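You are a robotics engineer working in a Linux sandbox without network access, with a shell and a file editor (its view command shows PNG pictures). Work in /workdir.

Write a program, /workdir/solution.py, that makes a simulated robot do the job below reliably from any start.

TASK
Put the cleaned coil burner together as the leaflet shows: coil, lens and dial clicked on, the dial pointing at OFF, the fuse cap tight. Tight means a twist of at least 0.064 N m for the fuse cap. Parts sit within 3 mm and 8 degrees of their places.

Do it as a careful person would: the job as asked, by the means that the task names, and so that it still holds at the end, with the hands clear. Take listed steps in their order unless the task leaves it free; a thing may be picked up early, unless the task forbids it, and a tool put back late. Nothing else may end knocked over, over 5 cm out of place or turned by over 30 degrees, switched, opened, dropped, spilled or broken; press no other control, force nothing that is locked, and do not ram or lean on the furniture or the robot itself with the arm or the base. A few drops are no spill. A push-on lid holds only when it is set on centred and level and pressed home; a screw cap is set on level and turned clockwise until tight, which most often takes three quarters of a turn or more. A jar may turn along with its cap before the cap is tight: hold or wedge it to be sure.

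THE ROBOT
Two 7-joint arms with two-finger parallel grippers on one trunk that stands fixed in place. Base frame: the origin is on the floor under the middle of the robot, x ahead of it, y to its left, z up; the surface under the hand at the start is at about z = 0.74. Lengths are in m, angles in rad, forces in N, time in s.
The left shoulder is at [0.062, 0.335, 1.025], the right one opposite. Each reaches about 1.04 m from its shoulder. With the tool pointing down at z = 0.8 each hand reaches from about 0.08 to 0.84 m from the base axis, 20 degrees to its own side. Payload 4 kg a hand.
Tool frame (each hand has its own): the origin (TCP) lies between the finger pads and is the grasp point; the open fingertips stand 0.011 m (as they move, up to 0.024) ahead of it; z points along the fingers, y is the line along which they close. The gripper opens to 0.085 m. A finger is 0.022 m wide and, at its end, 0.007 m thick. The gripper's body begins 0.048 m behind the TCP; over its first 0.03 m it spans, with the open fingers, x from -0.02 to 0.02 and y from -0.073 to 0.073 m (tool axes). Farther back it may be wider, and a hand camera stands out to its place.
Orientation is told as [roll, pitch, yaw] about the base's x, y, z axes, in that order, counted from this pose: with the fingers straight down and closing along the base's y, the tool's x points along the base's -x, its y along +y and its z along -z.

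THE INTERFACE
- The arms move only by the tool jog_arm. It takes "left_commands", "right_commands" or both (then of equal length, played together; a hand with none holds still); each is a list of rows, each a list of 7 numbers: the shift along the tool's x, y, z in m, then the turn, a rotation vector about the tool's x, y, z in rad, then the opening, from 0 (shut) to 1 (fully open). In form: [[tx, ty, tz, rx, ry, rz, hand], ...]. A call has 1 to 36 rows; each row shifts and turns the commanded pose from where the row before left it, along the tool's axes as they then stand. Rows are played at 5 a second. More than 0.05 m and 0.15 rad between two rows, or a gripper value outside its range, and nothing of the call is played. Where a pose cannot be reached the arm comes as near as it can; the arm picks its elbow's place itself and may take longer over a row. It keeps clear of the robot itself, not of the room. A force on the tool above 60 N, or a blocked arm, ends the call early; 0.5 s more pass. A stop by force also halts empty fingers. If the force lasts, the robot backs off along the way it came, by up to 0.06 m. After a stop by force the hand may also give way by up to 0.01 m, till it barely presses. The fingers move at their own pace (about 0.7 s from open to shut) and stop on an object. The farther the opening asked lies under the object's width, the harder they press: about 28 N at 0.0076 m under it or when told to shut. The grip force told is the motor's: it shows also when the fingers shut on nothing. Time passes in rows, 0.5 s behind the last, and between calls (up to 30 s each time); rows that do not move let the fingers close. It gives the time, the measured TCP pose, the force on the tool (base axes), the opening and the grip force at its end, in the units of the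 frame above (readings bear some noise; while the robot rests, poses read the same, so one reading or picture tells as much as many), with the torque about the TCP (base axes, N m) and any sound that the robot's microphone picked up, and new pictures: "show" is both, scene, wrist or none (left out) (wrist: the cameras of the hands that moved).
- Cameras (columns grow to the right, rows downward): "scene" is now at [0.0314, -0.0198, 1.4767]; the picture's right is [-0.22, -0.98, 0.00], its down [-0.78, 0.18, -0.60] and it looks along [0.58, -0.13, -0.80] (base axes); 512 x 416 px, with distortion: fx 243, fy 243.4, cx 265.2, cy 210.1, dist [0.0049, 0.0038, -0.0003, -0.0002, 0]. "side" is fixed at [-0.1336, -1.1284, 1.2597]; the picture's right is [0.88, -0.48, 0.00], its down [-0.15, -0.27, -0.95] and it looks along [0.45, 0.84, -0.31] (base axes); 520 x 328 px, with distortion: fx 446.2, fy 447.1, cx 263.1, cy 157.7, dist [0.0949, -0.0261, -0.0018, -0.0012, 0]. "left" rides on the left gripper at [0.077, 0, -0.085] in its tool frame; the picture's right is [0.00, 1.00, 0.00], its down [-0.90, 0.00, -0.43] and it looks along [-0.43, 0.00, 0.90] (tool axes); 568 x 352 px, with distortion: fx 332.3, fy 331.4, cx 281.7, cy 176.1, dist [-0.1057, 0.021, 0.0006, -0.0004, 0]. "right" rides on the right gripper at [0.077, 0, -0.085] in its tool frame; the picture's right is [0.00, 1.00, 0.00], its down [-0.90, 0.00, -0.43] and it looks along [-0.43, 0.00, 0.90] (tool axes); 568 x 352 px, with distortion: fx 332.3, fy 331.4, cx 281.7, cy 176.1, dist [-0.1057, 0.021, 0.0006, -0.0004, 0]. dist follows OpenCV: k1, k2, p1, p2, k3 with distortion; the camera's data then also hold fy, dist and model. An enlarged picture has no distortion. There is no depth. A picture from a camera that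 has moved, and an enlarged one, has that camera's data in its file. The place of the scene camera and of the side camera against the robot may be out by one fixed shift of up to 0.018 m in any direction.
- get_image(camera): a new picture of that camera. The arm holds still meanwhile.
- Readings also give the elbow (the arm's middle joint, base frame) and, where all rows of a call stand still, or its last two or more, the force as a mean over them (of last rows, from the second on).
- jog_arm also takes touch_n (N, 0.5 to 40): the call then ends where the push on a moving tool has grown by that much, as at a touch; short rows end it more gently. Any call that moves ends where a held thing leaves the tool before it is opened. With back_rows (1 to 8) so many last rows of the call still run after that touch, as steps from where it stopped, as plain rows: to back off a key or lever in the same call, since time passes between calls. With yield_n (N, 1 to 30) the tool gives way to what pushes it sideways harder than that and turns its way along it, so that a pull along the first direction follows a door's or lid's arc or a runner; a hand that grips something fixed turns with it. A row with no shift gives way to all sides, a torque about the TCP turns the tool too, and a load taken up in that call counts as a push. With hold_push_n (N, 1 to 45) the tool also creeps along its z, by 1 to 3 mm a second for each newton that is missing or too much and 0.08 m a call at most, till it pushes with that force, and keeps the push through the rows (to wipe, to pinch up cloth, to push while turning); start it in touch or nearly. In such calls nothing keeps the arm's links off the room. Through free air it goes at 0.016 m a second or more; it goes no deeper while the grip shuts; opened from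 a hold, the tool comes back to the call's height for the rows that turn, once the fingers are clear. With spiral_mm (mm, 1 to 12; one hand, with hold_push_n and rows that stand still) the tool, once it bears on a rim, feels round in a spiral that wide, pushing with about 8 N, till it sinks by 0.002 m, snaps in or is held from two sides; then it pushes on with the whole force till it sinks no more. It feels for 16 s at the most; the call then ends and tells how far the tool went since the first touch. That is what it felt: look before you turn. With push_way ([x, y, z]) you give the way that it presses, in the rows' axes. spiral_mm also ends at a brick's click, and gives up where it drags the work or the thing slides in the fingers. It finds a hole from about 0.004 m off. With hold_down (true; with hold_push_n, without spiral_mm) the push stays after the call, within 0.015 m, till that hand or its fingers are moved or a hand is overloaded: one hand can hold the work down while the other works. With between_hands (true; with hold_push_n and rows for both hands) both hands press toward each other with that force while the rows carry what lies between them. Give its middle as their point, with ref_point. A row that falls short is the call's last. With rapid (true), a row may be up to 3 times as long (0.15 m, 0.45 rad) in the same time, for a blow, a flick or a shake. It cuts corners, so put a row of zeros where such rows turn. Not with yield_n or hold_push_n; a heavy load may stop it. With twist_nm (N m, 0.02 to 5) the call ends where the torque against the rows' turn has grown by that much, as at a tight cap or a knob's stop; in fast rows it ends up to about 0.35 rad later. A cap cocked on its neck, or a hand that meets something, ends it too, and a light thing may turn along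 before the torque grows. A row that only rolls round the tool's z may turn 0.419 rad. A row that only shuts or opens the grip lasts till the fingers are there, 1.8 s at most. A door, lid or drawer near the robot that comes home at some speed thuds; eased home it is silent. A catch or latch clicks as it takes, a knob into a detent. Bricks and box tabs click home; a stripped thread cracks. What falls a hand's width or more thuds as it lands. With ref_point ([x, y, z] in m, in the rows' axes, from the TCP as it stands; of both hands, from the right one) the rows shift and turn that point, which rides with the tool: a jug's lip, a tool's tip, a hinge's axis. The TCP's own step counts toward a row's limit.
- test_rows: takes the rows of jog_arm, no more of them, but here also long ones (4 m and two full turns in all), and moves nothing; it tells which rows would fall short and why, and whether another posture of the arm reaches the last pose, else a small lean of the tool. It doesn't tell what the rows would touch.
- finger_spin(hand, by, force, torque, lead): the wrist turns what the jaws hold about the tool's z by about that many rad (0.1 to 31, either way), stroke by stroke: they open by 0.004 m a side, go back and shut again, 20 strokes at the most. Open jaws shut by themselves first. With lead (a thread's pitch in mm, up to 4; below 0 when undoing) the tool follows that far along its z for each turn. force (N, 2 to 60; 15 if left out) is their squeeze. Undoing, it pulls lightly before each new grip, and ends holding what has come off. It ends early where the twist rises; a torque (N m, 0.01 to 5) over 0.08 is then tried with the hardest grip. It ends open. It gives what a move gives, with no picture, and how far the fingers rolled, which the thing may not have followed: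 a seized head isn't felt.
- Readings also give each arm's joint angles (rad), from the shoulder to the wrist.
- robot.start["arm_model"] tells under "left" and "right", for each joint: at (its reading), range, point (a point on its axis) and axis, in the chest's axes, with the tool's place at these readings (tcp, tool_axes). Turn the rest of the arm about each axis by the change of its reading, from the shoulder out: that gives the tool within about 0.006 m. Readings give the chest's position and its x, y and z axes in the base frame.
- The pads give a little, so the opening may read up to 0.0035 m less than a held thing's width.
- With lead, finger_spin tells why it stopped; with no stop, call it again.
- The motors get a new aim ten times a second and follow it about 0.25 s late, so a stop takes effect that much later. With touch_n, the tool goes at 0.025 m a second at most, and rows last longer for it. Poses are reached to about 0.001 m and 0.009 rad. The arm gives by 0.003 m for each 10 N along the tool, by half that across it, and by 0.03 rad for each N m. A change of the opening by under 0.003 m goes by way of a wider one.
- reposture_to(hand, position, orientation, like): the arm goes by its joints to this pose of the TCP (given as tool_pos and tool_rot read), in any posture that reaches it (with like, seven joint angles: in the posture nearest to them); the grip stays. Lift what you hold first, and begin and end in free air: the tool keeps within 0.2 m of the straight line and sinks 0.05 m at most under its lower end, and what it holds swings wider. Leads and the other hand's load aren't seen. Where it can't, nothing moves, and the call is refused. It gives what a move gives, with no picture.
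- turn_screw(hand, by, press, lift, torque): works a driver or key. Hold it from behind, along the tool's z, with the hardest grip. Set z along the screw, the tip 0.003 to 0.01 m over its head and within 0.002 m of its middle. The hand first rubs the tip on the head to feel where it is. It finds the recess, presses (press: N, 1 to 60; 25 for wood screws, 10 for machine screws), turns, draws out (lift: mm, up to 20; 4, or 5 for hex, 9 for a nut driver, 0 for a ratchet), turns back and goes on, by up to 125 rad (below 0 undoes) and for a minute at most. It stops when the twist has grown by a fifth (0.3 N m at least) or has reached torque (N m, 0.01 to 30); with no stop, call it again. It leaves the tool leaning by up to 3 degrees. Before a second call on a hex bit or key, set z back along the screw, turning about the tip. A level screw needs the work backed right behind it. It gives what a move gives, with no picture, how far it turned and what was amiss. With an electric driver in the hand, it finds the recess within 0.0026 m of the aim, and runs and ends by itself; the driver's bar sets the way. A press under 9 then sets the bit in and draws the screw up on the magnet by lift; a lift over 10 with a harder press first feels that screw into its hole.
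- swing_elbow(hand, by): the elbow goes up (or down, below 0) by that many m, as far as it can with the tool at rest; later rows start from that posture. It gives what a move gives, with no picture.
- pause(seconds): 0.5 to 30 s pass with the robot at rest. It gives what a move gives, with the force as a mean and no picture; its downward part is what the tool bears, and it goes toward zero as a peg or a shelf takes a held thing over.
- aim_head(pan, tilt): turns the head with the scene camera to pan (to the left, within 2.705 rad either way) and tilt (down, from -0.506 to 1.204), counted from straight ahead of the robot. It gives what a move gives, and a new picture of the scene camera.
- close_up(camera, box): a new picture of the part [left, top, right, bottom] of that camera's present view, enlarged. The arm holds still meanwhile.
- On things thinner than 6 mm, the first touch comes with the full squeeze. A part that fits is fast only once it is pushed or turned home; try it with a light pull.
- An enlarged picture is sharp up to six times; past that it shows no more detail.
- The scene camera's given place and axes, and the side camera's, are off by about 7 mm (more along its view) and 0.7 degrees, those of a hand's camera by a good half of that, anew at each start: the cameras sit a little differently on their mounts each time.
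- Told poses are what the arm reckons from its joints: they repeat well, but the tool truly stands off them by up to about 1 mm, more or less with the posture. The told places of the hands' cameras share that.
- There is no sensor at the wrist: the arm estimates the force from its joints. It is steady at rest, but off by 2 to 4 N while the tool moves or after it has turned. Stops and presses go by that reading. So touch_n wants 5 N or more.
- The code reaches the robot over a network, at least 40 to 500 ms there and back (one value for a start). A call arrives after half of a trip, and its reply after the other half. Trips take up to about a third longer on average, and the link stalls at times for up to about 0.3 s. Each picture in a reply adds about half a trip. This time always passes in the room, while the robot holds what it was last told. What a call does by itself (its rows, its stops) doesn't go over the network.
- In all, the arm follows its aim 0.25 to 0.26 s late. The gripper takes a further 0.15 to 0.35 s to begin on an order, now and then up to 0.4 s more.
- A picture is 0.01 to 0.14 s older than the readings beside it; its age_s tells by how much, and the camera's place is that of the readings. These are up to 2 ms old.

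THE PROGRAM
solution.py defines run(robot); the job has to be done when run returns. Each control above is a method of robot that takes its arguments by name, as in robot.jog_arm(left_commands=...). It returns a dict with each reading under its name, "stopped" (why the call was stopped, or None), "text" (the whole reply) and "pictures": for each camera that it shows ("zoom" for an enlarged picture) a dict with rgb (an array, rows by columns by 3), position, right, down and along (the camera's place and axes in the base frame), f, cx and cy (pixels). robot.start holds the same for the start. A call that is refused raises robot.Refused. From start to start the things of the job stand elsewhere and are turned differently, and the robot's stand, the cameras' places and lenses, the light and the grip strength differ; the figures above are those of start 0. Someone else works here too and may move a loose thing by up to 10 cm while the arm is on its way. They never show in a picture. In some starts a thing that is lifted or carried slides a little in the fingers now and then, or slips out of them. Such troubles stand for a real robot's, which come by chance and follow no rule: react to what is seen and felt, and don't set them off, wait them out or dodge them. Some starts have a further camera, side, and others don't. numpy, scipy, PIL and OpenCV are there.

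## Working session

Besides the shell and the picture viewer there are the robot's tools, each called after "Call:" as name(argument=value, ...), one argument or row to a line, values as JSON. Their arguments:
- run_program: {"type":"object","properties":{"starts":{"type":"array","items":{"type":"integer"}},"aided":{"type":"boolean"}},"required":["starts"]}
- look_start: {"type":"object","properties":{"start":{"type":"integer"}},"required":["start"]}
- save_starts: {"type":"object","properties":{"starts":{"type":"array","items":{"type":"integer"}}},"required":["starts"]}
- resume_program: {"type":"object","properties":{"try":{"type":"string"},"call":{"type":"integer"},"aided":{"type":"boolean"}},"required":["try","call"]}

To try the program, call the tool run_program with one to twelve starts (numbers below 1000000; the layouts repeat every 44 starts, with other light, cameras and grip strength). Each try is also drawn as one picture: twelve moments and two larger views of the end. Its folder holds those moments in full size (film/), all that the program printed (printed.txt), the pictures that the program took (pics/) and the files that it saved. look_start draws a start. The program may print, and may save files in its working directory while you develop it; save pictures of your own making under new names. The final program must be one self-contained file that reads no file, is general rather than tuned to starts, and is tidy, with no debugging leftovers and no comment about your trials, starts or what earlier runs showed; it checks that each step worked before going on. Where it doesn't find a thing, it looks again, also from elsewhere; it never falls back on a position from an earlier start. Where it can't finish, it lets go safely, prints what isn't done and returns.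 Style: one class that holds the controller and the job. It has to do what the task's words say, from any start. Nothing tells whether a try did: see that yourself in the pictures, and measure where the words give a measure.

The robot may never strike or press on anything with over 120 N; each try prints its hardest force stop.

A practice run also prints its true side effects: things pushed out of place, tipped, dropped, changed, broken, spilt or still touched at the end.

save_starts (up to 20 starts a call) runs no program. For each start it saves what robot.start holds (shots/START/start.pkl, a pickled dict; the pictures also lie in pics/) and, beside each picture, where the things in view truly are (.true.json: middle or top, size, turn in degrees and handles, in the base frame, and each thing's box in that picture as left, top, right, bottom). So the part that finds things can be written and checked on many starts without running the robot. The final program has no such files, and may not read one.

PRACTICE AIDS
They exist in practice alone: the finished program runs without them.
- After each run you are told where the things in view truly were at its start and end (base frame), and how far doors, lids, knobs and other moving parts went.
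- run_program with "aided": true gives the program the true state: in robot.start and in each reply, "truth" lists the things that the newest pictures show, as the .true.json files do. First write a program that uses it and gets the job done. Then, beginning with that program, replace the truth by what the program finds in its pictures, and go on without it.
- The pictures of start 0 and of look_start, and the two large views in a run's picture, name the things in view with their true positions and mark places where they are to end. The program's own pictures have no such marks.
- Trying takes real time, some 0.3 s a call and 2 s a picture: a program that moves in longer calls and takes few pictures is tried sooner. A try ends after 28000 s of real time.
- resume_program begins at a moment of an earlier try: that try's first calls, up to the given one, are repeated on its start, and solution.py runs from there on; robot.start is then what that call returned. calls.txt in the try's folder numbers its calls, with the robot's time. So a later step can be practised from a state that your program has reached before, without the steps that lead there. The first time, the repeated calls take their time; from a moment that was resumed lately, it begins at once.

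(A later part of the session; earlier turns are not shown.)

```bash
cd /workdir && cat src/c_zarm.py src/d_robot.py
```

```text
# ---------------------------------------------------------------- the arms

HANDS = ("left", "right")
HANDEDNESS = {"left": -1, "right": 1}
UPPER_ARM, FOREARM, WRIST_LENGTH = 0.421, 0.314, 0.31
STILL = np.zeros(6)


def parking_pose(hand):
    return hand_pose([0.36, -0.38 * HANDEDNESS[hand], 1.08], -1.2 * HANDEDNESS[hand])


def wrist_from_shoulder(hand, pose):
    return pose[:3, 3] - WRIST_LENGTH * pose[:3, 2] - [0.062, -0.335 * HANDEDNESS[hand], 1.025]


def arm_bearing(hand, pose):
    return np.arctan2(*wrist_from_shoulder(hand, pose)[1::-1])


def posture(hand, pose):
    """The arm's stretch, the wrist's bend and the last joint's roll, with the elbow up."""
    wrist, pointing = wrist_from_shoulder(hand, pose), pose[:3, 2]
    stretch, across = np.linalg.norm(wrist), unit(np.cross(Z, wrist))
    dip = np.arccos(np.clip((stretch ** 2 + FOREARM ** 2 - UPPER_ARM ** 2) / (2 * stretch * FOREARM), -1, 1))
    forearm = carry(turn(across * dip), unit(wrist))
    hinge = across if pointing[2] < -0.95 else np.cross(forearm, pointing)
    roll = np.arctan2(dot(hinge, pose[:3, 0]), -dot(hinge, pose[:3, 1]))
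    return np.array([stretch, np.arccos(np.clip(dot(forearm, pointing), -1, 1)), roll])


def excess(value, easy, limit):
    """0 while a value is on the easy side, 1 at its limit, and more beyond."""
    return max(0, (value - easy) / (limit - easy)) ** 2


def strain(hand, pose):
    stretch, bend, roll = posture(hand, pose)
    return (excess(stretch, 0.69, 0.722) + excess(stretch, 0.3, 0.255) + excess(bend, 1.7, 2.0)
            + excess(abs(roll), 2.3, 2.9) + excess(wrist_from_shoulder(hand, pose)[0], 0.1, 0.03))


def rows_through(hand, poses, roll, step, twist):
    """Rows along straight lines through the poses; the hand turns the way its last joint's roll allows."""
    way = poses[:1]
    for start, goal in zip(poses, poses[1:]):
        spin = wrap(hand_yaw(goal) - hand_yaw(start))
        rolled = spin - wrap(arm_bearing(hand, goal) - arm_bearing(hand, start))
        rolled += wrap(posture(hand, goal)[2] - posture(hand, start)[2] - rolled)
        if abs(roll + rolled) > np.pi and abs(rolled) > 0.15:
            spin, rolled = np.array([spin, rolled]) - 2 * np.pi * np.sign(roll + rolled)
        roll += rolled
        lean = change_between(start, turn(-Z * spin) @ goal)[3:]
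        travel = goal[:3, 3] - start[:3, 3]
        count = int(max(np.linalg.norm(travel) / step, (abs(spin) + np.linalg.norm(lean)) / twist)) + 1
        way += [frame((turn(Z * spin * t) @ turn(lean * t) @ start)[:3, :3], start[:3, 3] + travel * t)
                for t in np.linspace(0, 1, count + 1)[1:]]
    return [change_between(np.eye(4), inverse(a) @ b) for a, b in zip(way, way[1:])]


# ------------------------------------------------- how each part is handled

LEANS = (0, 0.22, -0.22, 0.45, -0.45)


def handled(part, seat, entry, enough, width, tips, at=(0, 0), **more):
    """Adds to a part where it goes and how it is gripped.

    seat: its origin's place on the burner. entry, enough: the heights at which it begins to go
    on, and at which it may be let go. way: the places, counted from the seat, that it passes.
    width, at, yaws, leans: the grip's opening, place and directions. tips: how far the fingertips
    stay above its underside. sway: how far a picture is believed that shows it askew in the grip.
    """
    is_round = part.headings == 1 and part.mark is None
    vars(part).update(seat=shift(np.multiply(seat, MM)), entry=entry * MM, enough=enough * MM, width=width * MM,
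                      tips=tips * MM, at=np.multiply([*at, 0], MM), yaws=(0,), leans=LEANS, clicks=False, sway=0.04,
                      way=np.outer([0, 4, 8], Z) * MM, twins=[turn(Z * angle) for angle in around(16 if is_round else 1)])
    vars(part).update(more)
    return part


PARTS = (handled(BOWL, (*WELL, 28), 60, 31, 50, 7),
         handled(RING, (*WELL, 50), 58, 53.5, 12.5, 4, yaws=(0, np.pi), at=(0, 67)),
         handled(COIL, (*WELL, 48.3), 61, 50, 20, 5, yaws=(np.pi / 2, -np.pi / 2), clicks=True),
         handled(TRAY, (24, -90, 11.2), 13.2, 13.2, 40, 9, yaws=(-np.pi / 2,), at=(0, -3.5), leans=(0, 0.22),
                 way=np.outer(np.arange(0, 108, 4), -Y) * MM),
         handled(DIAL, (*SHAFT, 50.9), 63, 52.5, 32, 5, yaws=around(16), clicks=True),
         handled(LENS, (*LAMP, 50), 59, 51.5, 16.5, 3, clicks=True, sway=0.01),
         handled(FUSE, (*HOLDER, 50), 68, 62, 6.2, 20, leans=(0,), sway=0.03),
         handled(CAP, (*HOLDER, 59), 82, 65.5, 23, 10, sway=0.01))
TRAY_MOUTH = TRAY.seat @ shift([0, -0.122, TRAY.entry - TRAY.seat[2, 3]])
JAW_GAP = 0.011
CAP_PITCH = 1.25 * MM
CAP_TORQUE = 0.12


def fingertips(tool, opening):
    return carry(tool, [(side * 11 * MM, 0, tip_reach(opening)) for side in (1, -1)])


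def top_grip(part, yaw, lean=0.0, aside=0.0):
    """The tool's pose in the part's own frame for a grip from above."""
    tool = hand_pose(part.at, yaw, lean) @ shift([aside, 0, 6 * MM - tip_reach(part.width)])
    return shift(Z * (part.tips - fingertips(tool, part.width)[:, 2].min())) @ tool


def top_grips(part, yaws, leans):
    """(cost, grip) for grips from above; leaning or off-centre ones help with reach and room."""
    asides = (0, 3.5 * MM, -3.5 * MM) if part is LENS else (0,)
    return [(abs(lean) + 0.15 * bool(aside), top_grip(part, yaw, lean, aside))
            for yaw in yaws for lean in leans for aside in asides]


def side_grip(part, pose, yaw, pitch):
    """The tool's pose on a toppled part, with the fingers clear of the side that faces along yaw."""
    tool, ahead = hand_pose(carry(pose, part.middle), yaw, pitch), bearing(yaw)
    body, tips = carry(pose, part.body), fingertips(tool, part.width)
    margin = max(1.5 * MM, np.ptp(body @ ahead) - 22 * MM)
    forward = (body @ ahead).max() - margin - (tips @ ahead).max()
    return shift(ahead * forward + Z * (body[:, 2].min() + 0.7 * MM - tips[:, 2].min())) @ tool


def pose_in_grip(part, expected, view):
    """Where a held part is seen, allowing that it slid or pivoted; and how well that matches."""
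    pinch = view.tool @ shift(Z * (tip_reach(part.width) - 6 * MM))
    slack = np.array([0.5 * MM, 0.3 * MM, 0.7 * MM, 0.004, part.sway, 0.02])
    fits = []
    for x, z, pivot in product((0, -1, 1), (0, 1, 2), (0, -1, 1)):
        slip = shift([3 * MM * x, 0, 3 * MM * z]) @ turn(Y * 2.5 * part.sway * pivot)
        pose, share = fit(part.whole, pinch @ slip @ inverse(pinch) @ expected, [view], slack, 2 * MM, pinch[:3, :3])
        fits.append((share - 0.05 * abs(x) - 0.02 * z - 0.03 * abs(pivot), pose, share))
    return max(fits, key=lambda found: found[0])[1:]


def crowding(tool, opening, obstacles, floor):
    """0 where the hand has room, 1 or more where it would touch the obstacle points or the floor."""
    boxes = np.concatenate([finger_boxes(opening), HAND_BOXES])
    local = carry(inverse(tool), obstacles)
    local = local[np.linalg.norm(local[:, :2], axis=1) < 0.12]
    gap = np.maximum(boxes[:, None, 0] - local, local - boxes[:, None, 1]).max(axis=-1).min(initial=1.0)
    depths = tool[2, 3] + (boxes * tool[2, :3]).min(axis=1).sum(axis=-1) - floor
    return excess(gap, 6 * MM, MM) + excess(depths.min(), 0, -MM) + excess(depths[-2:].min(), 0.035, 0.015)


def spins(pose, pivot, spot):
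    """The pose with its own point pivot over the spot, at every heading."""
    centred = shift(-carry(pose, pivot) * [1, 1, 0]) @ pose
    return [shift(spot * [1, 1, 0]) @ turn(Z * angle) @ centred for angle in around(16)]


# ------------------------------------------------------------ the controller

TABLE_HEIGHT = 0.74
BOARD_THICKNESS = 0.01


class BurnerAssembly:
    """Moves the arms, looks, and fits the burner's parts one after the other.

    A step that goes wrong raises RuntimeError; the part is then let go, found again and tried anew.
    """

    def __init__(self, robot):
        self.robot = robot
        self.reading = robot.start
        self.cameras = dict(robot.start["pictures"])
        self.jaw = {hand: robot.start[hand + "_opening"] for hand in HANDS}
        self.mount = {}
        self.reading_gaps = {hand: [] for hand in HANDS}
        self.scene_error = np.zeros(3)
        self.hand = None
        self.places = {}
        self.fitted = []
        self.held = None
        self.snapped = False
        self.chance = np.random.default_rng(0)

    # -- readings and motion of the hand at work

    def tool_of(self, hand):
        rotation = Rotation.from_euler("xyz", self.reading[hand + "_tool_rot"]).as_matrix()
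        return frame(rotation, self.reading[hand + "_tool_pos"]) @ DOWNWARD

    @property
    def tool(self):
        return self.tool_of(self.hand)

    @property
    def opening(self):
        return self.reading[self.hand + "_opening"]

    @property
    def burner(self):
        return self.places[BURNER.name]

    @property
    def ground(self):
        return self.burner[2, 3] if BURNER.name in self.places else TABLE_HEIGHT

    def act(self, control, **arguments):
        self.reading = getattr(self.robot, control)(**arguments)
        self.snapped |= "snap" in self.reading["text"].partition("heard:")[2].partition("\n")[0]
        return self.reading

    def commands(self, hand, rows):
        grip = float(np.clip(self.jaw[hand] / FULL_OPENING, 0, 1))
        return {hand + "_commands": [[*map(float, row), grip] for row in rows]}

    def play(self, rows, **options):
        """Plays rows of shifts and turns with the present grip; False if an expected touch ended them."""
        for first in range(0, len(rows), 36):
            reply = self.act("jog_arm", **self.commands(self.hand, rows[first:first + 36]), **options)
            if "out of reach" in reply["text"]:
                raise RuntimeError("a pose was out of the arm's reach")
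            if reply["stopped"] and (not options or "left the tool" in reply["stopped"]):
                raise RuntimeError(reply["stopped"])
            if reply["stopped"]:
                return False
        return True

    def rows_to(self, hand, goals, step, twist):
        roll = HANDEDNESS[hand] * self.reading[hand + "_joint angles"][6]
        return rows_through(hand, [self.tool_of(hand), *goals], roll, step, twist)

    def can_pass(self, hand, goals):
        rows = self.rows_to(hand, goals, 0.3, 0.6)
        try:
            return "fall short" not in self.robot.test_rows(**self.commands(hand, rows))["text"]
        except self.robot.Refused:
            return False

    def move(self, *goals, step=0.03, settle=2):
        self.play(self.rows_to(self.hand, goals, step, 0.14) + [STILL] * settle)

    def align(self, goal, tolerance=0.7 * MM):
        """Corrects the command until the measured fingertips are where the goal has them."""
        tips = shift(Z * 0.025)
        for _ in range(3):
            error = change_between(self.tool @ tips, goal @ tips)
            if np.linalg.norm(error * [1, 1, 0.3, 0.04, 0.04, 0.03]) < tolerance:
                break
            self.move(goal, step=0.01)

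    def advance(self, travel, force=11, step=2.5 * MM):
        """Shifts the tool until a touch that is felt twice; returns how much of the travel is left."""
        way, end = unit(travel), self.tool[:3, 3] + travel
        for _ in range(2):
            left = dot(end - self.tool[:3, 3], way)
            count = int(left / step) + 1
            row = np.r_[way @ self.tool[:3, :3] * left / count, 0, 0, 0]
            if left < 0.3 * MM or self.snapped or self.play([row] * count + [STILL], touch_n=force):
                break
        return dot(end - self.tool[:3, 3], way)

    def set_jaw(self, opening):
        self.jaw[self.hand] = opening
        self.play([STILL])

    def raised(self, pose, height=0.15):
        return shift(Z * max(0, self.ground + height - pose[2, 3])) @ pose

    def park(self, hand):
        """Puts a hand that is well up in the air at its side of the table, with the elbow up."""
        pose = parking_pose(hand)
        self.act("reposture_to", hand=hand, position=pose[:3, 3].tolist(), orientation=[0, 0, hand_yaw(pose)],
                 like=[-0.15, 0.1, 0, 1.7, 0, 1.3, 2.1])

    def use(self, hand):
        """Makes a hand (or None) the one at work; the other waits out of the way."""
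        if self.hand not in (hand, None):
            self.move(self.raised(self.tool, 0.2), parking_pose(self.hand), step=0.04, settle=0)
            self.park(self.hand)
        self.hand = hand
        if hand and hand not in self.mount:
            self.calibrate()

    # -- pictures

    def photograph(self, points, margin, camera=None):
        """An enlarged picture that holds the points, with a margin (m) round them."""
        camera = camera or self.hand
        lens = self.cameras[camera]
        pose = self.tool @ self.mount[camera] if camera in HANDS else self.camera_pose(camera, lens)
        local = carry(inverse(pose), np.atleast_2d(points))
        depth = np.maximum(local[:, 2:], 0.02)
        slopes = np.clip(np.vstack([(local[:, :2] - margin) / depth, (local[:, :2] + margin) / depth]), -1.2, 1.2)
        squared = dot(slopes, slopes)[:, None]
        bend = 1 + lens["dist"][0] * squared + lens["dist"][1] * squared ** 2
        size = np.array(lens["rgb"].shape[1::-1])
        pixels = np.clip([lens["cx"], lens["cy"]] + lens["f"] * slopes * bend, 0, size)
        half = size / 2 * np.clip((np.ptp(pixels, axis=0) / size).max(), 1 / 6, 1)
        middle = np.clip((pixels.min(axis=0) + pixels.max(axis=0)) / 2, half, size - half)
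        reply = self.robot.close_up(camera=camera, box=[*map(float, middle - half), *map(float, middle + half)])
        picture = reply["pictures"]["zoom"]
        view = make_view(picture, self.camera_pose(camera, picture))
        if camera in HANDS:
            view.tool = view.pose @ inverse(self.mount[camera])
            view.blockers.append((view.tool, finger_boxes(self.opening + 3 * MM)))
        return view

    def picture_of(self, part, pose, margin=0.008):
        view = self.photograph(carry(pose, part.body), margin)
        if part is not BURNER:
            in_stand = part is FUSE and upright(pose)
            view.levels = [self.ground] if in_stand else [self.ground, self.ground - BOARD_THICKNESS]
        if part is not BURNER and part is not BOWL:
            view.blockers.append((self.burner, np.array([[(-104, -80, 0), (104, 80, 49)]]) * MM))
        return view

    def camera_pose(self, camera, picture):
        """The told pose of a picture's camera, corrected by what is known of its errors."""
        axes = np.column_stack([picture["right"], picture["down"], picture["along"]])
        told = frame(Rotation.from_matrix(axes).as_matrix(), picture["position"])
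        if camera not in HANDS:
            return shift(-self.scene_error) @ told
        tool = told @ inverse(CAMERA_MOUNT)
        gaps = self.reading_gaps[camera]
        gaps.append(self.tool[:3, 3] - tool[:3, 3])
        return shift(np.median(gaps[-15:], axis=0)) @ tool @ self.mount[camera]

    def sight_fingers(self):
        """Where the fingers seem to be against the camera's nominal mount, and how well they match."""
        models, views = [], []
        for opening in (0.03, FULL_OPENING):
            self.set_jaw(opening)
            for model in np.split(finger_model(self.opening), 2 if opening == FULL_OPENING else 1):
                view = self.photograph(carry(self.tool, model[:, :3]), 0.01)
                view.pose, view.blockers = CAMERA_MOUNT, []
                models.append(model)
                views.append(view)
        guesses = [shift(CAMERA_MOUNT[:3, 2] * depth) for depth in np.linspace(-0.018, 0.018, 13)]
        starts = search(SimpleNamespace(sketch=models[0], tint=None), views[0], guesses, 0.012, 0.4 * MM)[:4]
        slack = np.array([0.01, 0.01, 0.01, 0.007, 0.007, 0.007])
        return max((fit(models, start, views, slack, 2 * MM) for _, start in starts), key=lambda found: found[1])

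    def calibrate(self):
        """Finds where the hand's camera truly sits, if need be against several backgrounds."""
        self.mount[self.hand] = CAMERA_MOUNT
        sightings = [self.sight_fingers()]
        while sightings[-1][1] < 0.93 and len(sightings) < 3:
            self.move(shift([0, 0.12 * HANDEDNESS[self.hand], -0.07]) @ self.tool)
            sightings.append(self.sight_fingers())
        self.mount[self.hand] = inverse(max(sightings, key=lambda found: found[1])[0]) @ CAMERA_MOUNT

    # -- finding things

    def candidates(self, part, view, spot, radius):
        """Scored poses that the part may have near a spot, on the work surface or, less likely, on the burner."""
        cell = np.clip(part.size / 14, MM, 2.5 * MM)
        found = []
        for lift, odds in ((0, 1), (0.05, 0.8)) if part is not BURNER else ((0, 1),):
            guesses = [shift([*spot[:2], self.ground + lift]) @ pose for pose in resting_poses(part, False)]
            found += [(score * odds * (1 if upright(pose) else 0.8), pose)
                      for score, pose in search(part, view, guesses, radius, cell)
                      if part is BURNER or self.over_burner(carry(pose, part.middle)) == bool(lift)]
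        return [(score * measure(part, pose, view, 2 * cell)[1] ** 0.5, pose) for score, pose in distinct(part, found, 5)]

    def over_burner(self, point):
        return bool(np.all(np.abs(carry(inverse(self.burner), point)[:2]) < BURNER.body[:, :2].max(axis=0)))

    def survey(self, parts):
        """Looks over the table with the head; returns the likeliest poses of each of the parts."""
        self.use(None)
        spots = [np.array([x, y, self.ground]) for x in (0.32, 0.58) for y in (-0.29, 0, 0.29)]
        tiles = [(spot, self.photograph(spot, 0.3 if parts[0] is BURNER else 0.2, "scene")) for spot in spots]
        return [distinct(part, [found for spot, view in tiles for found in self.candidates(part, view, spot, 0.16)], 3)
                for part in parts]

    def look_at(self, point, away, side=0):
        """Brings the camera over a point; side turns the hand from its easiest heading."""
        ahead = inverse(shift(carry(CAMERA_MOUNT, [0, -0.1 * away, away])))
        easiest = arm_bearing(self.hand, hand_pose(point, 0)) - HANDEDNESS[self.hand] * (1.7 + side)
        poses = [hand_pose(point, easiest + swing, pitch) @ ahead
                 for pitch in (0, -0.25, -0.5) for swing in (0, 0.4, -0.4, 0.8, -0.8, 1.1, -1.1)]
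        pose = min(poses, key=lambda pose: max(0.2, strain(self.hand, pose)))
        self.move(self.raised(self.tool), pose, step=0.04, settle=3)

    def inspect(self, part, spot, side=0):
        """Looks for the part round a spot with the hand's camera; returns its pose or None."""
        self.look_at(spot, 0.3, side)
        wide = self.photograph(spot, 0.13 + part.size)
        for _, guess in distinct(part, self.candidates(part, wide, spot, 0.15), 3):
            pose, sureness = recognise(part, guess, self.picture_of(part, guess, 0.012))
            highest = 0.09 if part is not BURNER and self.over_burner(carry(pose, part.middle)) else 0.025
            if sureness > (0.68 if part.rolls else 0.58) and -0.018 < lowest(part, pose) - self.ground < highest:
                return pose
        return None

    def likely_spots(self, part):
        """Where to look, and from which side: the last known place, what the head sees, then everywhere."""
        if part.name in self.places:
            last = carry(self.places[part.name], part.middle)
            yield from ((last, 0), (last, 1.6))
        for _, pose in self.survey([part])[0]:
            yield carry(pose, part.middle), 0
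        for y in (-0.3, -0.1, 0.1, 0.3):
            for x in (0.32, 0.56):
                yield np.array([x, y, self.ground]), 0.8

    def locate(self, part):
        for spot, side in self.likely_spots(part):
            nearer = "left" if spot[1] > 0 else "right"
            self.use(self.hand if self.hand and strain(self.hand, self.raised(hand_pose(spot, np.pi))) == 0
                     and spot[1] * HANDEDNESS[self.hand] < 0.12 else nearer)
            self.jaw[self.hand] = FULL_OPENING
            pose = self.inspect(part, spot, side)
            if pose is not None:
                self.places[part.name] = pose
                return pose
        raise LookupError(f"the {part.name} is nowhere to be seen")

    def get_bearings(self):
        """Finds the burner, learns the head camera's error from it, and notes where the parts seem to lie."""
        for hand in HANDS:
            self.park(hand)
        self.cameras["scene"] = self.act("aim_head", pan=0.0, tilt=1.05)["pictures"]["scene"]
        self.locate(BURNER)
        self.use(None)
        self.scene_error = self.burner_from_head(0.05)[:3, 3] - self.burner[:3, 3]
        self.places.update({part.name: found[0][1] for part, found in zip(PARTS, self.survey(PARTS)) if found})

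    def burner_from_head(self, radius):
        view = self.photograph(carry(self.burner, BURNER.body), radius, "scene")
        guess = search(BURNER, view, [self.burner], radius, 1.5 * MM)[0][1]
        return fit(BURNER.model, guess, [view], SLIDING, 2 * MM)[0]
```

```bash
cd /workdir && cat src/e_job.py
```

```text
    # -- choosing a grip

    def obstacles(self, part):
        """Points on all known things but the part."""
        clouds = [carry(self.burner, BURNER.body)]
        for other in PARTS:
            if other.name in self.fitted and other is not part:
                clouds.append(carry(self.burner @ other.seat, other.body))
            elif other.name in self.places and other is not part:
                clouds.append(carry(self.places[other.name], other.body))
        return np.vstack(clouds)

    def board_edge(self, part, pose):
        """Points where the board's edge may be, if the part lies on the table beside the board."""
        body = carry(inverse(self.burner) @ pose, part.body)
        if body[:, 2].min() > -6 * MM or 0.1 < tilt(pose) < 1.4:
            return np.empty((0, 3))
        middle = body.mean(axis=0)
        axis = np.argmax(np.abs(middle[:2]))
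        inward = -np.sign(middle[axis]) * np.eye(3)[axis]
        nearest = middle * [1, 1, 0] + inward * (np.ptp(body[:, axis]) / 2 + 3 * MM)
        return carry(self.burner, nearest + np.linspace(-0.04, 0.04, 21)[:, None] * np.cross(Z, inward))

    def free_spot(self, part, pose):
        """A clear place on the board beside the burner, preferably near the part."""
        obstacles = self.obstacles(part)[:, :2]
        spots = carry(self.burner, [(x, y, 0) for x in (0.02, -0.04, -0.1, -0.15) for y in (-0.2, -0.165, 0.165, 0.2)])
        return min(spots, key=lambda spot: np.linalg.norm(spot - pose[:3, 3])
                   + excess(np.linalg.norm(obstacles - spot[:2], axis=1).min() - part.size, 0.05, 0.005))

    def options(self, part, pose):
        """Ways to move the part: (cost, grip, poses to take it as, poses to bring it to, whether to its seat)."""
        seats = [self.burner @ shift(Z * (part.enough + 3 * MM - part.seat[2, 3])) @ part.seat @ twin
                 for twin in part.twins] if part is not TRAY else [self.burner @ TRAY_MOUTH]
        spot = self.free_spot(part, pose)

        def laid_down(turned):
            return spins(shift(Z * (self.ground - lowest(part, turned))) @ turned, part.middle, spot)

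        if upright(pose):
            takes = [pose @ twin for twin in part.twins]
            yield from ((cost, grip, takes, seats, True) for cost, grip in top_grips(part, part.yaws, part.leans))
            if part is not FUSE and not self.on_seat(part, pose):
                parked = [laid_down(self.burner)[0] @ twin for twin in part.twins]
                yield from ((cost + 1.5, grip, takes, parked, False)
                            for cost, grip in top_grips(part, {*part.yaws, -part.yaws[0]}, LEANS))
            return
        lying = tilt(pose) < 135 * DEG
        for take in (pose, pose @ end_over_end(part.height)) if part is FUSE else (pose,):
            foot = np.arctan2(-take[1, 2], -take[0, 2])
            for yaw in (foot,) if lying else around(12):
                grip = inverse(take) @ side_grip(part, take, yaw, -0.15 if part is FUSE else -0.48)
                tipped = laid_down(turn(bearing(yaw + np.pi / 2) * (tilt(take) if lying else np.pi / 2)) @ take)
                yield 0, grip, [take], seats if part is FUSE else tipped, part is FUSE
            for yaw in (foot, foot + np.pi) if lying else (0, np.pi / 2, np.pi, -np.pi / 2):
                foot_first = laid_down(turn(Z * (np.pi - foot)) @ take)[:1 if lying else None]
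                yield 1.5, inverse(take) @ side_grip(part, take, yaw, 0), [take], foot_first, False

    def lifted(self, part, tool, grip):
        """The tool raised until the part in it clears the burner."""
        rise = self.ground + max(0.08, part.entry + 0.012) - lowest(part, tool @ inverse(grip))
        return shift(Z * max(rise, 0.005)) @ tool

    def plan(self, part, pose, variety):
        """Chooses hand, grip and destination; variety adds chance, so that a retry differs."""
        obstacles = self.obstacles(part)
        nearby = np.vstack([obstacles, self.board_edge(part, pose)])
        plans = []
        for cost, grip, takes, goals, to_seat in self.options(part, pose):
            picks = [(crowding(take @ grip, part.width + JAW_GAP, nearby, lowest(part, pose))
                      + 0.5 * abs((take @ grip)[2, 1]) + variety * self.chance.random(), take) for take in takes]
            puts = [(crowding(goal @ grip, part.width + 0.008, obstacles, self.ground), goal) for goal in goals]
            for hand in HANDS:
                def cheapest(choices, before):
                    roll = posture(hand, before)[2]
                    return min(((price + strain(hand, at @ grip) + strain(hand, self.lifted(part, at @ grip, grip))
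                                 + 0.02 * abs(posture(hand, at @ grip)[2] - roll), at) for price, at in choices),
                               key=lambda choice: choice[0])
                pick_cost, take = cheapest(picks, self.tool_of(hand))
                put_cost, goal = cheapest(puts, take @ grip)
                plans.append(SimpleNamespace(cost=cost + pick_cost + put_cost + 0.3 * (hand != self.hand), part=part,
                                             hand=hand, grip=grip, origin=take, goal=goal, to_seat=to_seat))
        for plan in sorted(plans, key=lambda plan: plan.cost)[:12]:
            pick, put = plan.origin @ plan.grip, plan.goal @ plan.grip
            over_pick, over_put = (self.lifted(part, tool, plan.grip) for tool in (pick, put))
            if plan.cost < 8 and self.can_pass(plan.hand, [over_pick, pick, over_pick, over_put, put]):
                return plan
        raise RuntimeError("no grip on it is within reach")

    # -- taking and leaving

    @property
    def load(self):
        """The pose of the held part."""
        return self.tool @ inverse(self.held.grip)

    def pick(self, plan):
        """Looks once more from just above the part, goes down round it and grips it."""
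        part, tool = plan.part, plan.origin @ plan.grip
        back = unit(Z - tool[2, 1] * tool[:3, 1])
        depth = carry(plan.origin, part.body)[:, 2].max() - fingertips(tool, part.width)[:, 2].min()
        standoff = shift(back * (min(depth, 0.03) + 0.01))
        self.use(plan.hand)
        self.jaw[self.hand] = part.width + JAW_GAP
        self.move(self.raised(standoff @ tool, 0.13), self.raised(standoff @ tool, 0.075), settle=0)
        self.advance((standoff @ tool)[:3, 3] - self.tool[:3, 3], step=5 * MM)
        self.move(standoff @ tool)
        seen, sureness = measure(part, plan.origin, self.picture_of(part, plan.origin), 2.5 * MM)
        if sureness < 0.5 or apart(part, seen, plan.origin) > 6 * MM:
            raise RuntimeError("it no longer lies where it was seen")
        self.places[part.name] = seen
        if part is not FUSE and dot(seen[:3, 2], plan.origin[:3, 2]) < 0:
            return False
        plan.origin = shift(carry(seen, part.middle) - carry(plan.origin, part.middle)) @ plan.origin
        tool = plan.origin @ plan.grip
        self.align(standoff @ tool, MM)
        beyond = 2 * MM * (not upright(plan.origin))
        left = self.advance(-back * (dot(self.tool[:3, 3] - tool[:3, 3], back) + beyond), step=4 * MM) - beyond
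        if left > 3 * MM:
            raise RuntimeError("the fingers met something on their way down")
        if self.reading["stopped"]:
            self.move(shift(back * 0.6 * MM) @ self.tool, settle=1)
        self.set_jaw(0)
        if abs(self.opening - part.width) > 2 * MM:
            raise RuntimeError("the fingers did not close on its grip")
        plan.grip = inverse(plan.origin) @ self.tool @ shift(Y * (inverse(self.tool) @ tool)[1, 3])
        self.held = plan
        return True

    def carry_to(self, goal, height):
        """Carries the held part clear over everything, to a height above the goal pose."""
        part, grip = self.held.part, self.held.grip
        over = self.lifted(part, goal @ grip, grip)
        self.move(self.lifted(part, self.tool, grip), over, step=0.02, settle=1)
        self.sight_grip()
        tool = shift(Z * height) @ goal @ self.held.grip
        self.align(shift(Z * max(0, over[2, 3] - tool[2, 3])) @ tool, 2 * MM)
        if self.advance(Z * min(0, tool[2, 3] - self.tool[2, 3]), step=5 * MM) > 4 * MM:
            raise RuntimeError("something is in its way")

    def sight_grip(self):
        """Measures how the held part sits between the fingers now."""
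        part = self.held.part
        view = self.picture_of(part, self.load)
        pose, share = pose_in_grip(part, view.tool @ inverse(self.held.grip), view)
        if share < 0.3 or self.opening < part.width - 3 * MM:
            raise RuntimeError("it does not sit right in the fingers")
        self.held.grip = inverse(pose) @ view.tool

    def sight_burner(self):
        view = self.picture_of(BURNER, self.burner, 0.003)
        for part in PARTS:
            if part.name in self.fitted and part.seat[2, 3] > 0.04:
                cover(view, carry(self.burner @ part.seat, part.body))
        if self.held:
            cover(view, carry(self.load, self.held.part.body))
        pose, share = fit(BURNER.model, self.burner, [view], LEVEL / 4, 2.5 * MM)
        if share < 0.45:
            raise RuntimeError("the burner is not where it was")
        self.places[BURNER.name] = pose

    def release(self):
        if self.held:
            self.places[self.held.part.name] = self.load
        self.held, self.snapped = None, False
        if self.jaw[self.hand] < self.opening + MM:
            self.set_jaw(self.opening + 0.008 * (self.jaw[self.hand] == 0))
        self.move(self.raised(shift(Z * 0.01) @ self.tool), step=0.02, settle=0)

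    def set_down(self, goal):
        self.carry_to(goal, 0.008)
        self.advance(-Z * 0.025)
        self.release()

    def let_go(self):
        """After trouble: puts a part that is still held back where it was taken, and lifts the hand."""
        try:
            if self.held and self.opening > 2 * MM and not self.on_seat(self.held.part, self.load):
                part, grip = self.held.part, self.held.grip
                self.draw_out()
                self.move(self.lifted(part, self.tool, grip), self.lifted(part, self.held.origin @ grip, grip))
                self.advance(Z * (lowest(part, self.held.origin) - lowest(part, self.load) - MM), step=4 * MM)
        except (RuntimeError, self.robot.Refused):
            pass
        self.release()

    # -- fitting

    def on_seat(self, part, pose):
        """Whether the part is well onto its way in, so that it only needs pushing or turning home."""
        off = inverse(self.burner @ part.seat) @ pose
        if len(part.twins) == 1 and abs(heading(off)) > 6 * DEG:
            return False
        if part is TRAY:
            return tilt(off) < 3 * DEG and np.all(np.abs(off[:3, 3]) < [4 * MM, 0.108, 4 * MM])
        return (tilt(off) < (8 if part.rolls else 2.5) * DEG and np.linalg.norm(off[:2, 3]) < 3 * MM
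                and off[2, 3] + part.seat[2, 3] < (part.entry - 2 * MM if part.clicks else part.enough))

    def lower_on(self):
        """Centres the held part over its seat, lowers it and presses it home."""
        part = self.held.part
        twin = turn(Z * heading(inverse(self.burner) @ self.held.goal))
        over = shift(Z * (part.entry + 5 * MM - part.seat[2, 3])) @ part.seat @ twin

        def height():
            return (inverse(self.burner) @ self.load)[2, 3]

        def home():
            return self.snapped if part.clicks else height() < part.enough

        started = self.on_seat(part, self.load)
        if not started:
            self.carry_to(self.burner @ over, 0)
        for attempt in range(3):
            if attempt or not started:
                self.move(self.burner @ over @ self.held.grip, step=0.02, settle=3)
                self.sight_burner()
                self.sight_grip()
                self.align(self.burner @ over @ self.held.grip)
            for force in (11, 22) if part.clicks else (11,):
                self.advance(Z * (part.seat[2, 3] - force * 0.4 * MM - height()), force, 2 * MM)
            if attempt and not home() and height() > part.enough:
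                self.play([STILL] * 6, hold_push_n=12, spiral_mm=4, push_way=(-self.tool[2, :3]).tolist())
            if home() or height() < part.enough:
                return
        raise RuntimeError("it would not go down onto its seat")

    def draw_out(self):
        """Pulls the held tray back until it is clear of its slot."""
        if self.held.part is TRAY:
            end = carry(self.load, Y * 0.123)
            if self.over_burner(end + self.burner[:3, 1] * 5 * MM) and end[2] < self.ground + 0.03:
                self.advance(-self.load[:3, 1] * (carry(inverse(self.burner), end)[1] + 0.092), step=5 * MM)

    def slide_in(self):
        """Feeds the held tray into its slot, watching that the burner is not pushed along instead."""
        if not self.on_seat(TRAY, self.load):
            self.draw_out()
            self.carry_to(self.burner @ TRAY_MOUTH, 0)
            if not any(self.enter_slot(rise * MM) for rise in (0, 2.5, -2.5)):
                raise RuntimeError("it would not go into its slot")
        for short in (0.065, 0.03, -1.5 * MM):
            travel = -short - (inverse(self.burner @ TRAY.seat) @ self.load)[1, 3]
            if travel > 0 and not self.push_tray(travel):
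                raise RuntimeError("it sticks in its slot")

    def enter_slot(self, rise):
        mouth = self.burner @ TRAY_MOUTH @ shift(Z * rise)
        self.move(mouth @ self.held.grip, step=0.01, settle=3)
        self.sight_grip()
        self.align(mouth @ self.held.grip, 0.5 * MM)
        return self.push_tray(0.024)

    def push_tray(self, travel):
        """Pushes the tray inward; False if the head's camera sees the burner go along."""
        before = self.burner_from_head(0.02)
        self.advance(self.burner[:3, 1] * travel, step=5 * MM)
        slid = self.burner_from_head(travel + 0.01)[:3, 3] - before[:3, 3]
        if dot(slid, self.burner[:3, 1]) < 8 * MM:
            return True
        self.places[BURNER.name] = shift(slid) @ self.burner
        return False

    def screw_down(self):
        """Turns the cap that stands on the holder until it takes the full torque."""
        for turns in range(5):
            grip = shift(Z * max(0, 4.5 * MM - turns * CAP_PITCH) + Z * 2 * MM) @ top_grip(CAP, 0)
            point = (self.burner @ CAP.seat @ grip)[:3, 3]
            if not turns:
                self.jaw[self.hand] = CAP.width + JAW_GAP
                tool = hand_pose(point, arm_bearing(self.hand, hand_pose(point, 0)) + np.pi + 1.2)
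                self.move(self.raised(self.tool), self.raised(tool), shift(Z * 0.025) @ tool)
                self.sight_burner()
                self.align(shift(Z * 0.025) @ tool, MM)
                if self.advance(Z * (point[2] - self.tool[2, 3]), step=4 * MM) > 4 * MM:
                    raise RuntimeError("the fingers met something on their way down")
            self.align(hand_pose((self.burner @ CAP.seat @ grip)[:3, 3], hand_yaw(self.tool)))
            reply = self.act("finger_spin", hand=self.hand, by=7.0, force=15, torque=CAP_TORQUE, lead=CAP_PITCH / MM)
            self.jaw[self.hand] = self.opening
            if reply["stopped"]:
                break
        self.release()
        if "torque asked for" not in (reply["stopped"] or ""):
            raise RuntimeError("it did not come tight")

    def seen_on_seat(self, part):
        """The part's pose if a picture shows it on its seat or on its way there, else None."""
        guesses = [self.burner @ part.seat @ shift(step) for step in part.way]
        view = self.picture_of(part, guesses[len(guesses) * 2 // 3], 0.025 if part is TRAY else 0.012)
        fits = [fit(part.fitted, guess, [view], SEATED, 2.5 * MM) for guess in guesses]
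        best = max(share for _, share in fits)
        pose = next(pose for pose, share in fits if share >= 0.9 * best)
        return pose if best > (0.45 if part is COIL else 0.6) and self.on_seat(part, pose) else None

    def is_home(self, part, pose):
        return pose is not None and self.on_seat(part, pose) and apart(part, pose, self.burner @ part.seat) < 2.5 * MM

    def check_seats(self, parts):
        """Looks at the parts' seats, if need be from two sides; returns the pose of each part or None."""
        self.jaw[self.hand] = FULL_OPENING
        poses = [None] * len(parts)
        for side in (0, 2.2):
            if not all(map(self.is_home, parts, poses)):
                self.look_at(carry(self.burner, [-0.01, -0.02, 0.05]), 0.25, side)
                self.sight_burner()
                for i, part in enumerate(parts):
                    pose = poses[i] if self.is_home(part, poses[i]) else self.seen_on_seat(part)
                    poses[i] = poses[i] if pose is None else pose
        return poses

    def try_to_fit(self, part, variety):
        """One go at a part. False if it was only turned or moved, to be gripped better the next time."""
        left_on_seat = part.name in self.places and self.on_seat(part, self.places[part.name])
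        pose = self.check_seats([part])[0] if left_on_seat and self.hand else None
        self.places[part.name] = pose = self.locate(part) if pose is None else pose
        if part.clicks or not (self.on_seat if part is CAP else self.is_home)(part, pose):
            if not any(self.pick(self.plan(part, self.places[part.name], variety)) for _ in range(2)):
                raise RuntimeError("its ends cannot be told apart")
            if not self.held.to_seat:
                self.draw_out()
                self.set_down(self.held.goal)
                return False
            if part is TRAY:
                self.slide_in()
            else:
                self.lower_on()
            self.release()
            self.places[part.name] = self.burner @ part.seat
        if part is CAP:
            self.screw_down()
        if not self.is_home(part, self.check_seats([part])[0]):
            raise RuntimeError("it is not seen on its seat")
        return True

    def install(self, part):
        troubles = 0
        for _ in range(10):
            try:
                if troubles:
                    self.locate(BURNER)
                if self.try_to_fit(part, 0.15 * troubles):
                    self.fitted.append(part.name)
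                    return
            except (RuntimeError, self.robot.Refused) as trouble:
                print(f"The {part.name}: {trouble}.")
                troubles += 1
                self.let_go()
        raise LookupError(f"no way was found to fit the {part.name}")

    def assemble(self):
        try:
            self.get_bearings()
            for part in PARTS:
                self.install(part)
            in_view = [RING, COIL, TRAY, DIAL, LENS]
            for part, pose in zip(in_view, self.check_seats(in_view)):
                if not self.is_home(part, pose):
                    self.fitted.remove(part.name)
                    self.install(part)
        except (LookupError, RuntimeError, self.robot.Refused) as trouble:
            print(f"Stopped: {trouble}.")
        try:
            self.use(None)
        except (RuntimeError, self.robot.Refused) as trouble:
            print(f"The hand stays above the table: {trouble}.")
        missing = [part.name for part in PARTS if part.name not in self.fitted]
        print("Not fitted: " + ", ".join(missing) + "." if missing else "The burner is assembled.")


def run(robot):
    BurnerAssembly(robot).assemble()
```

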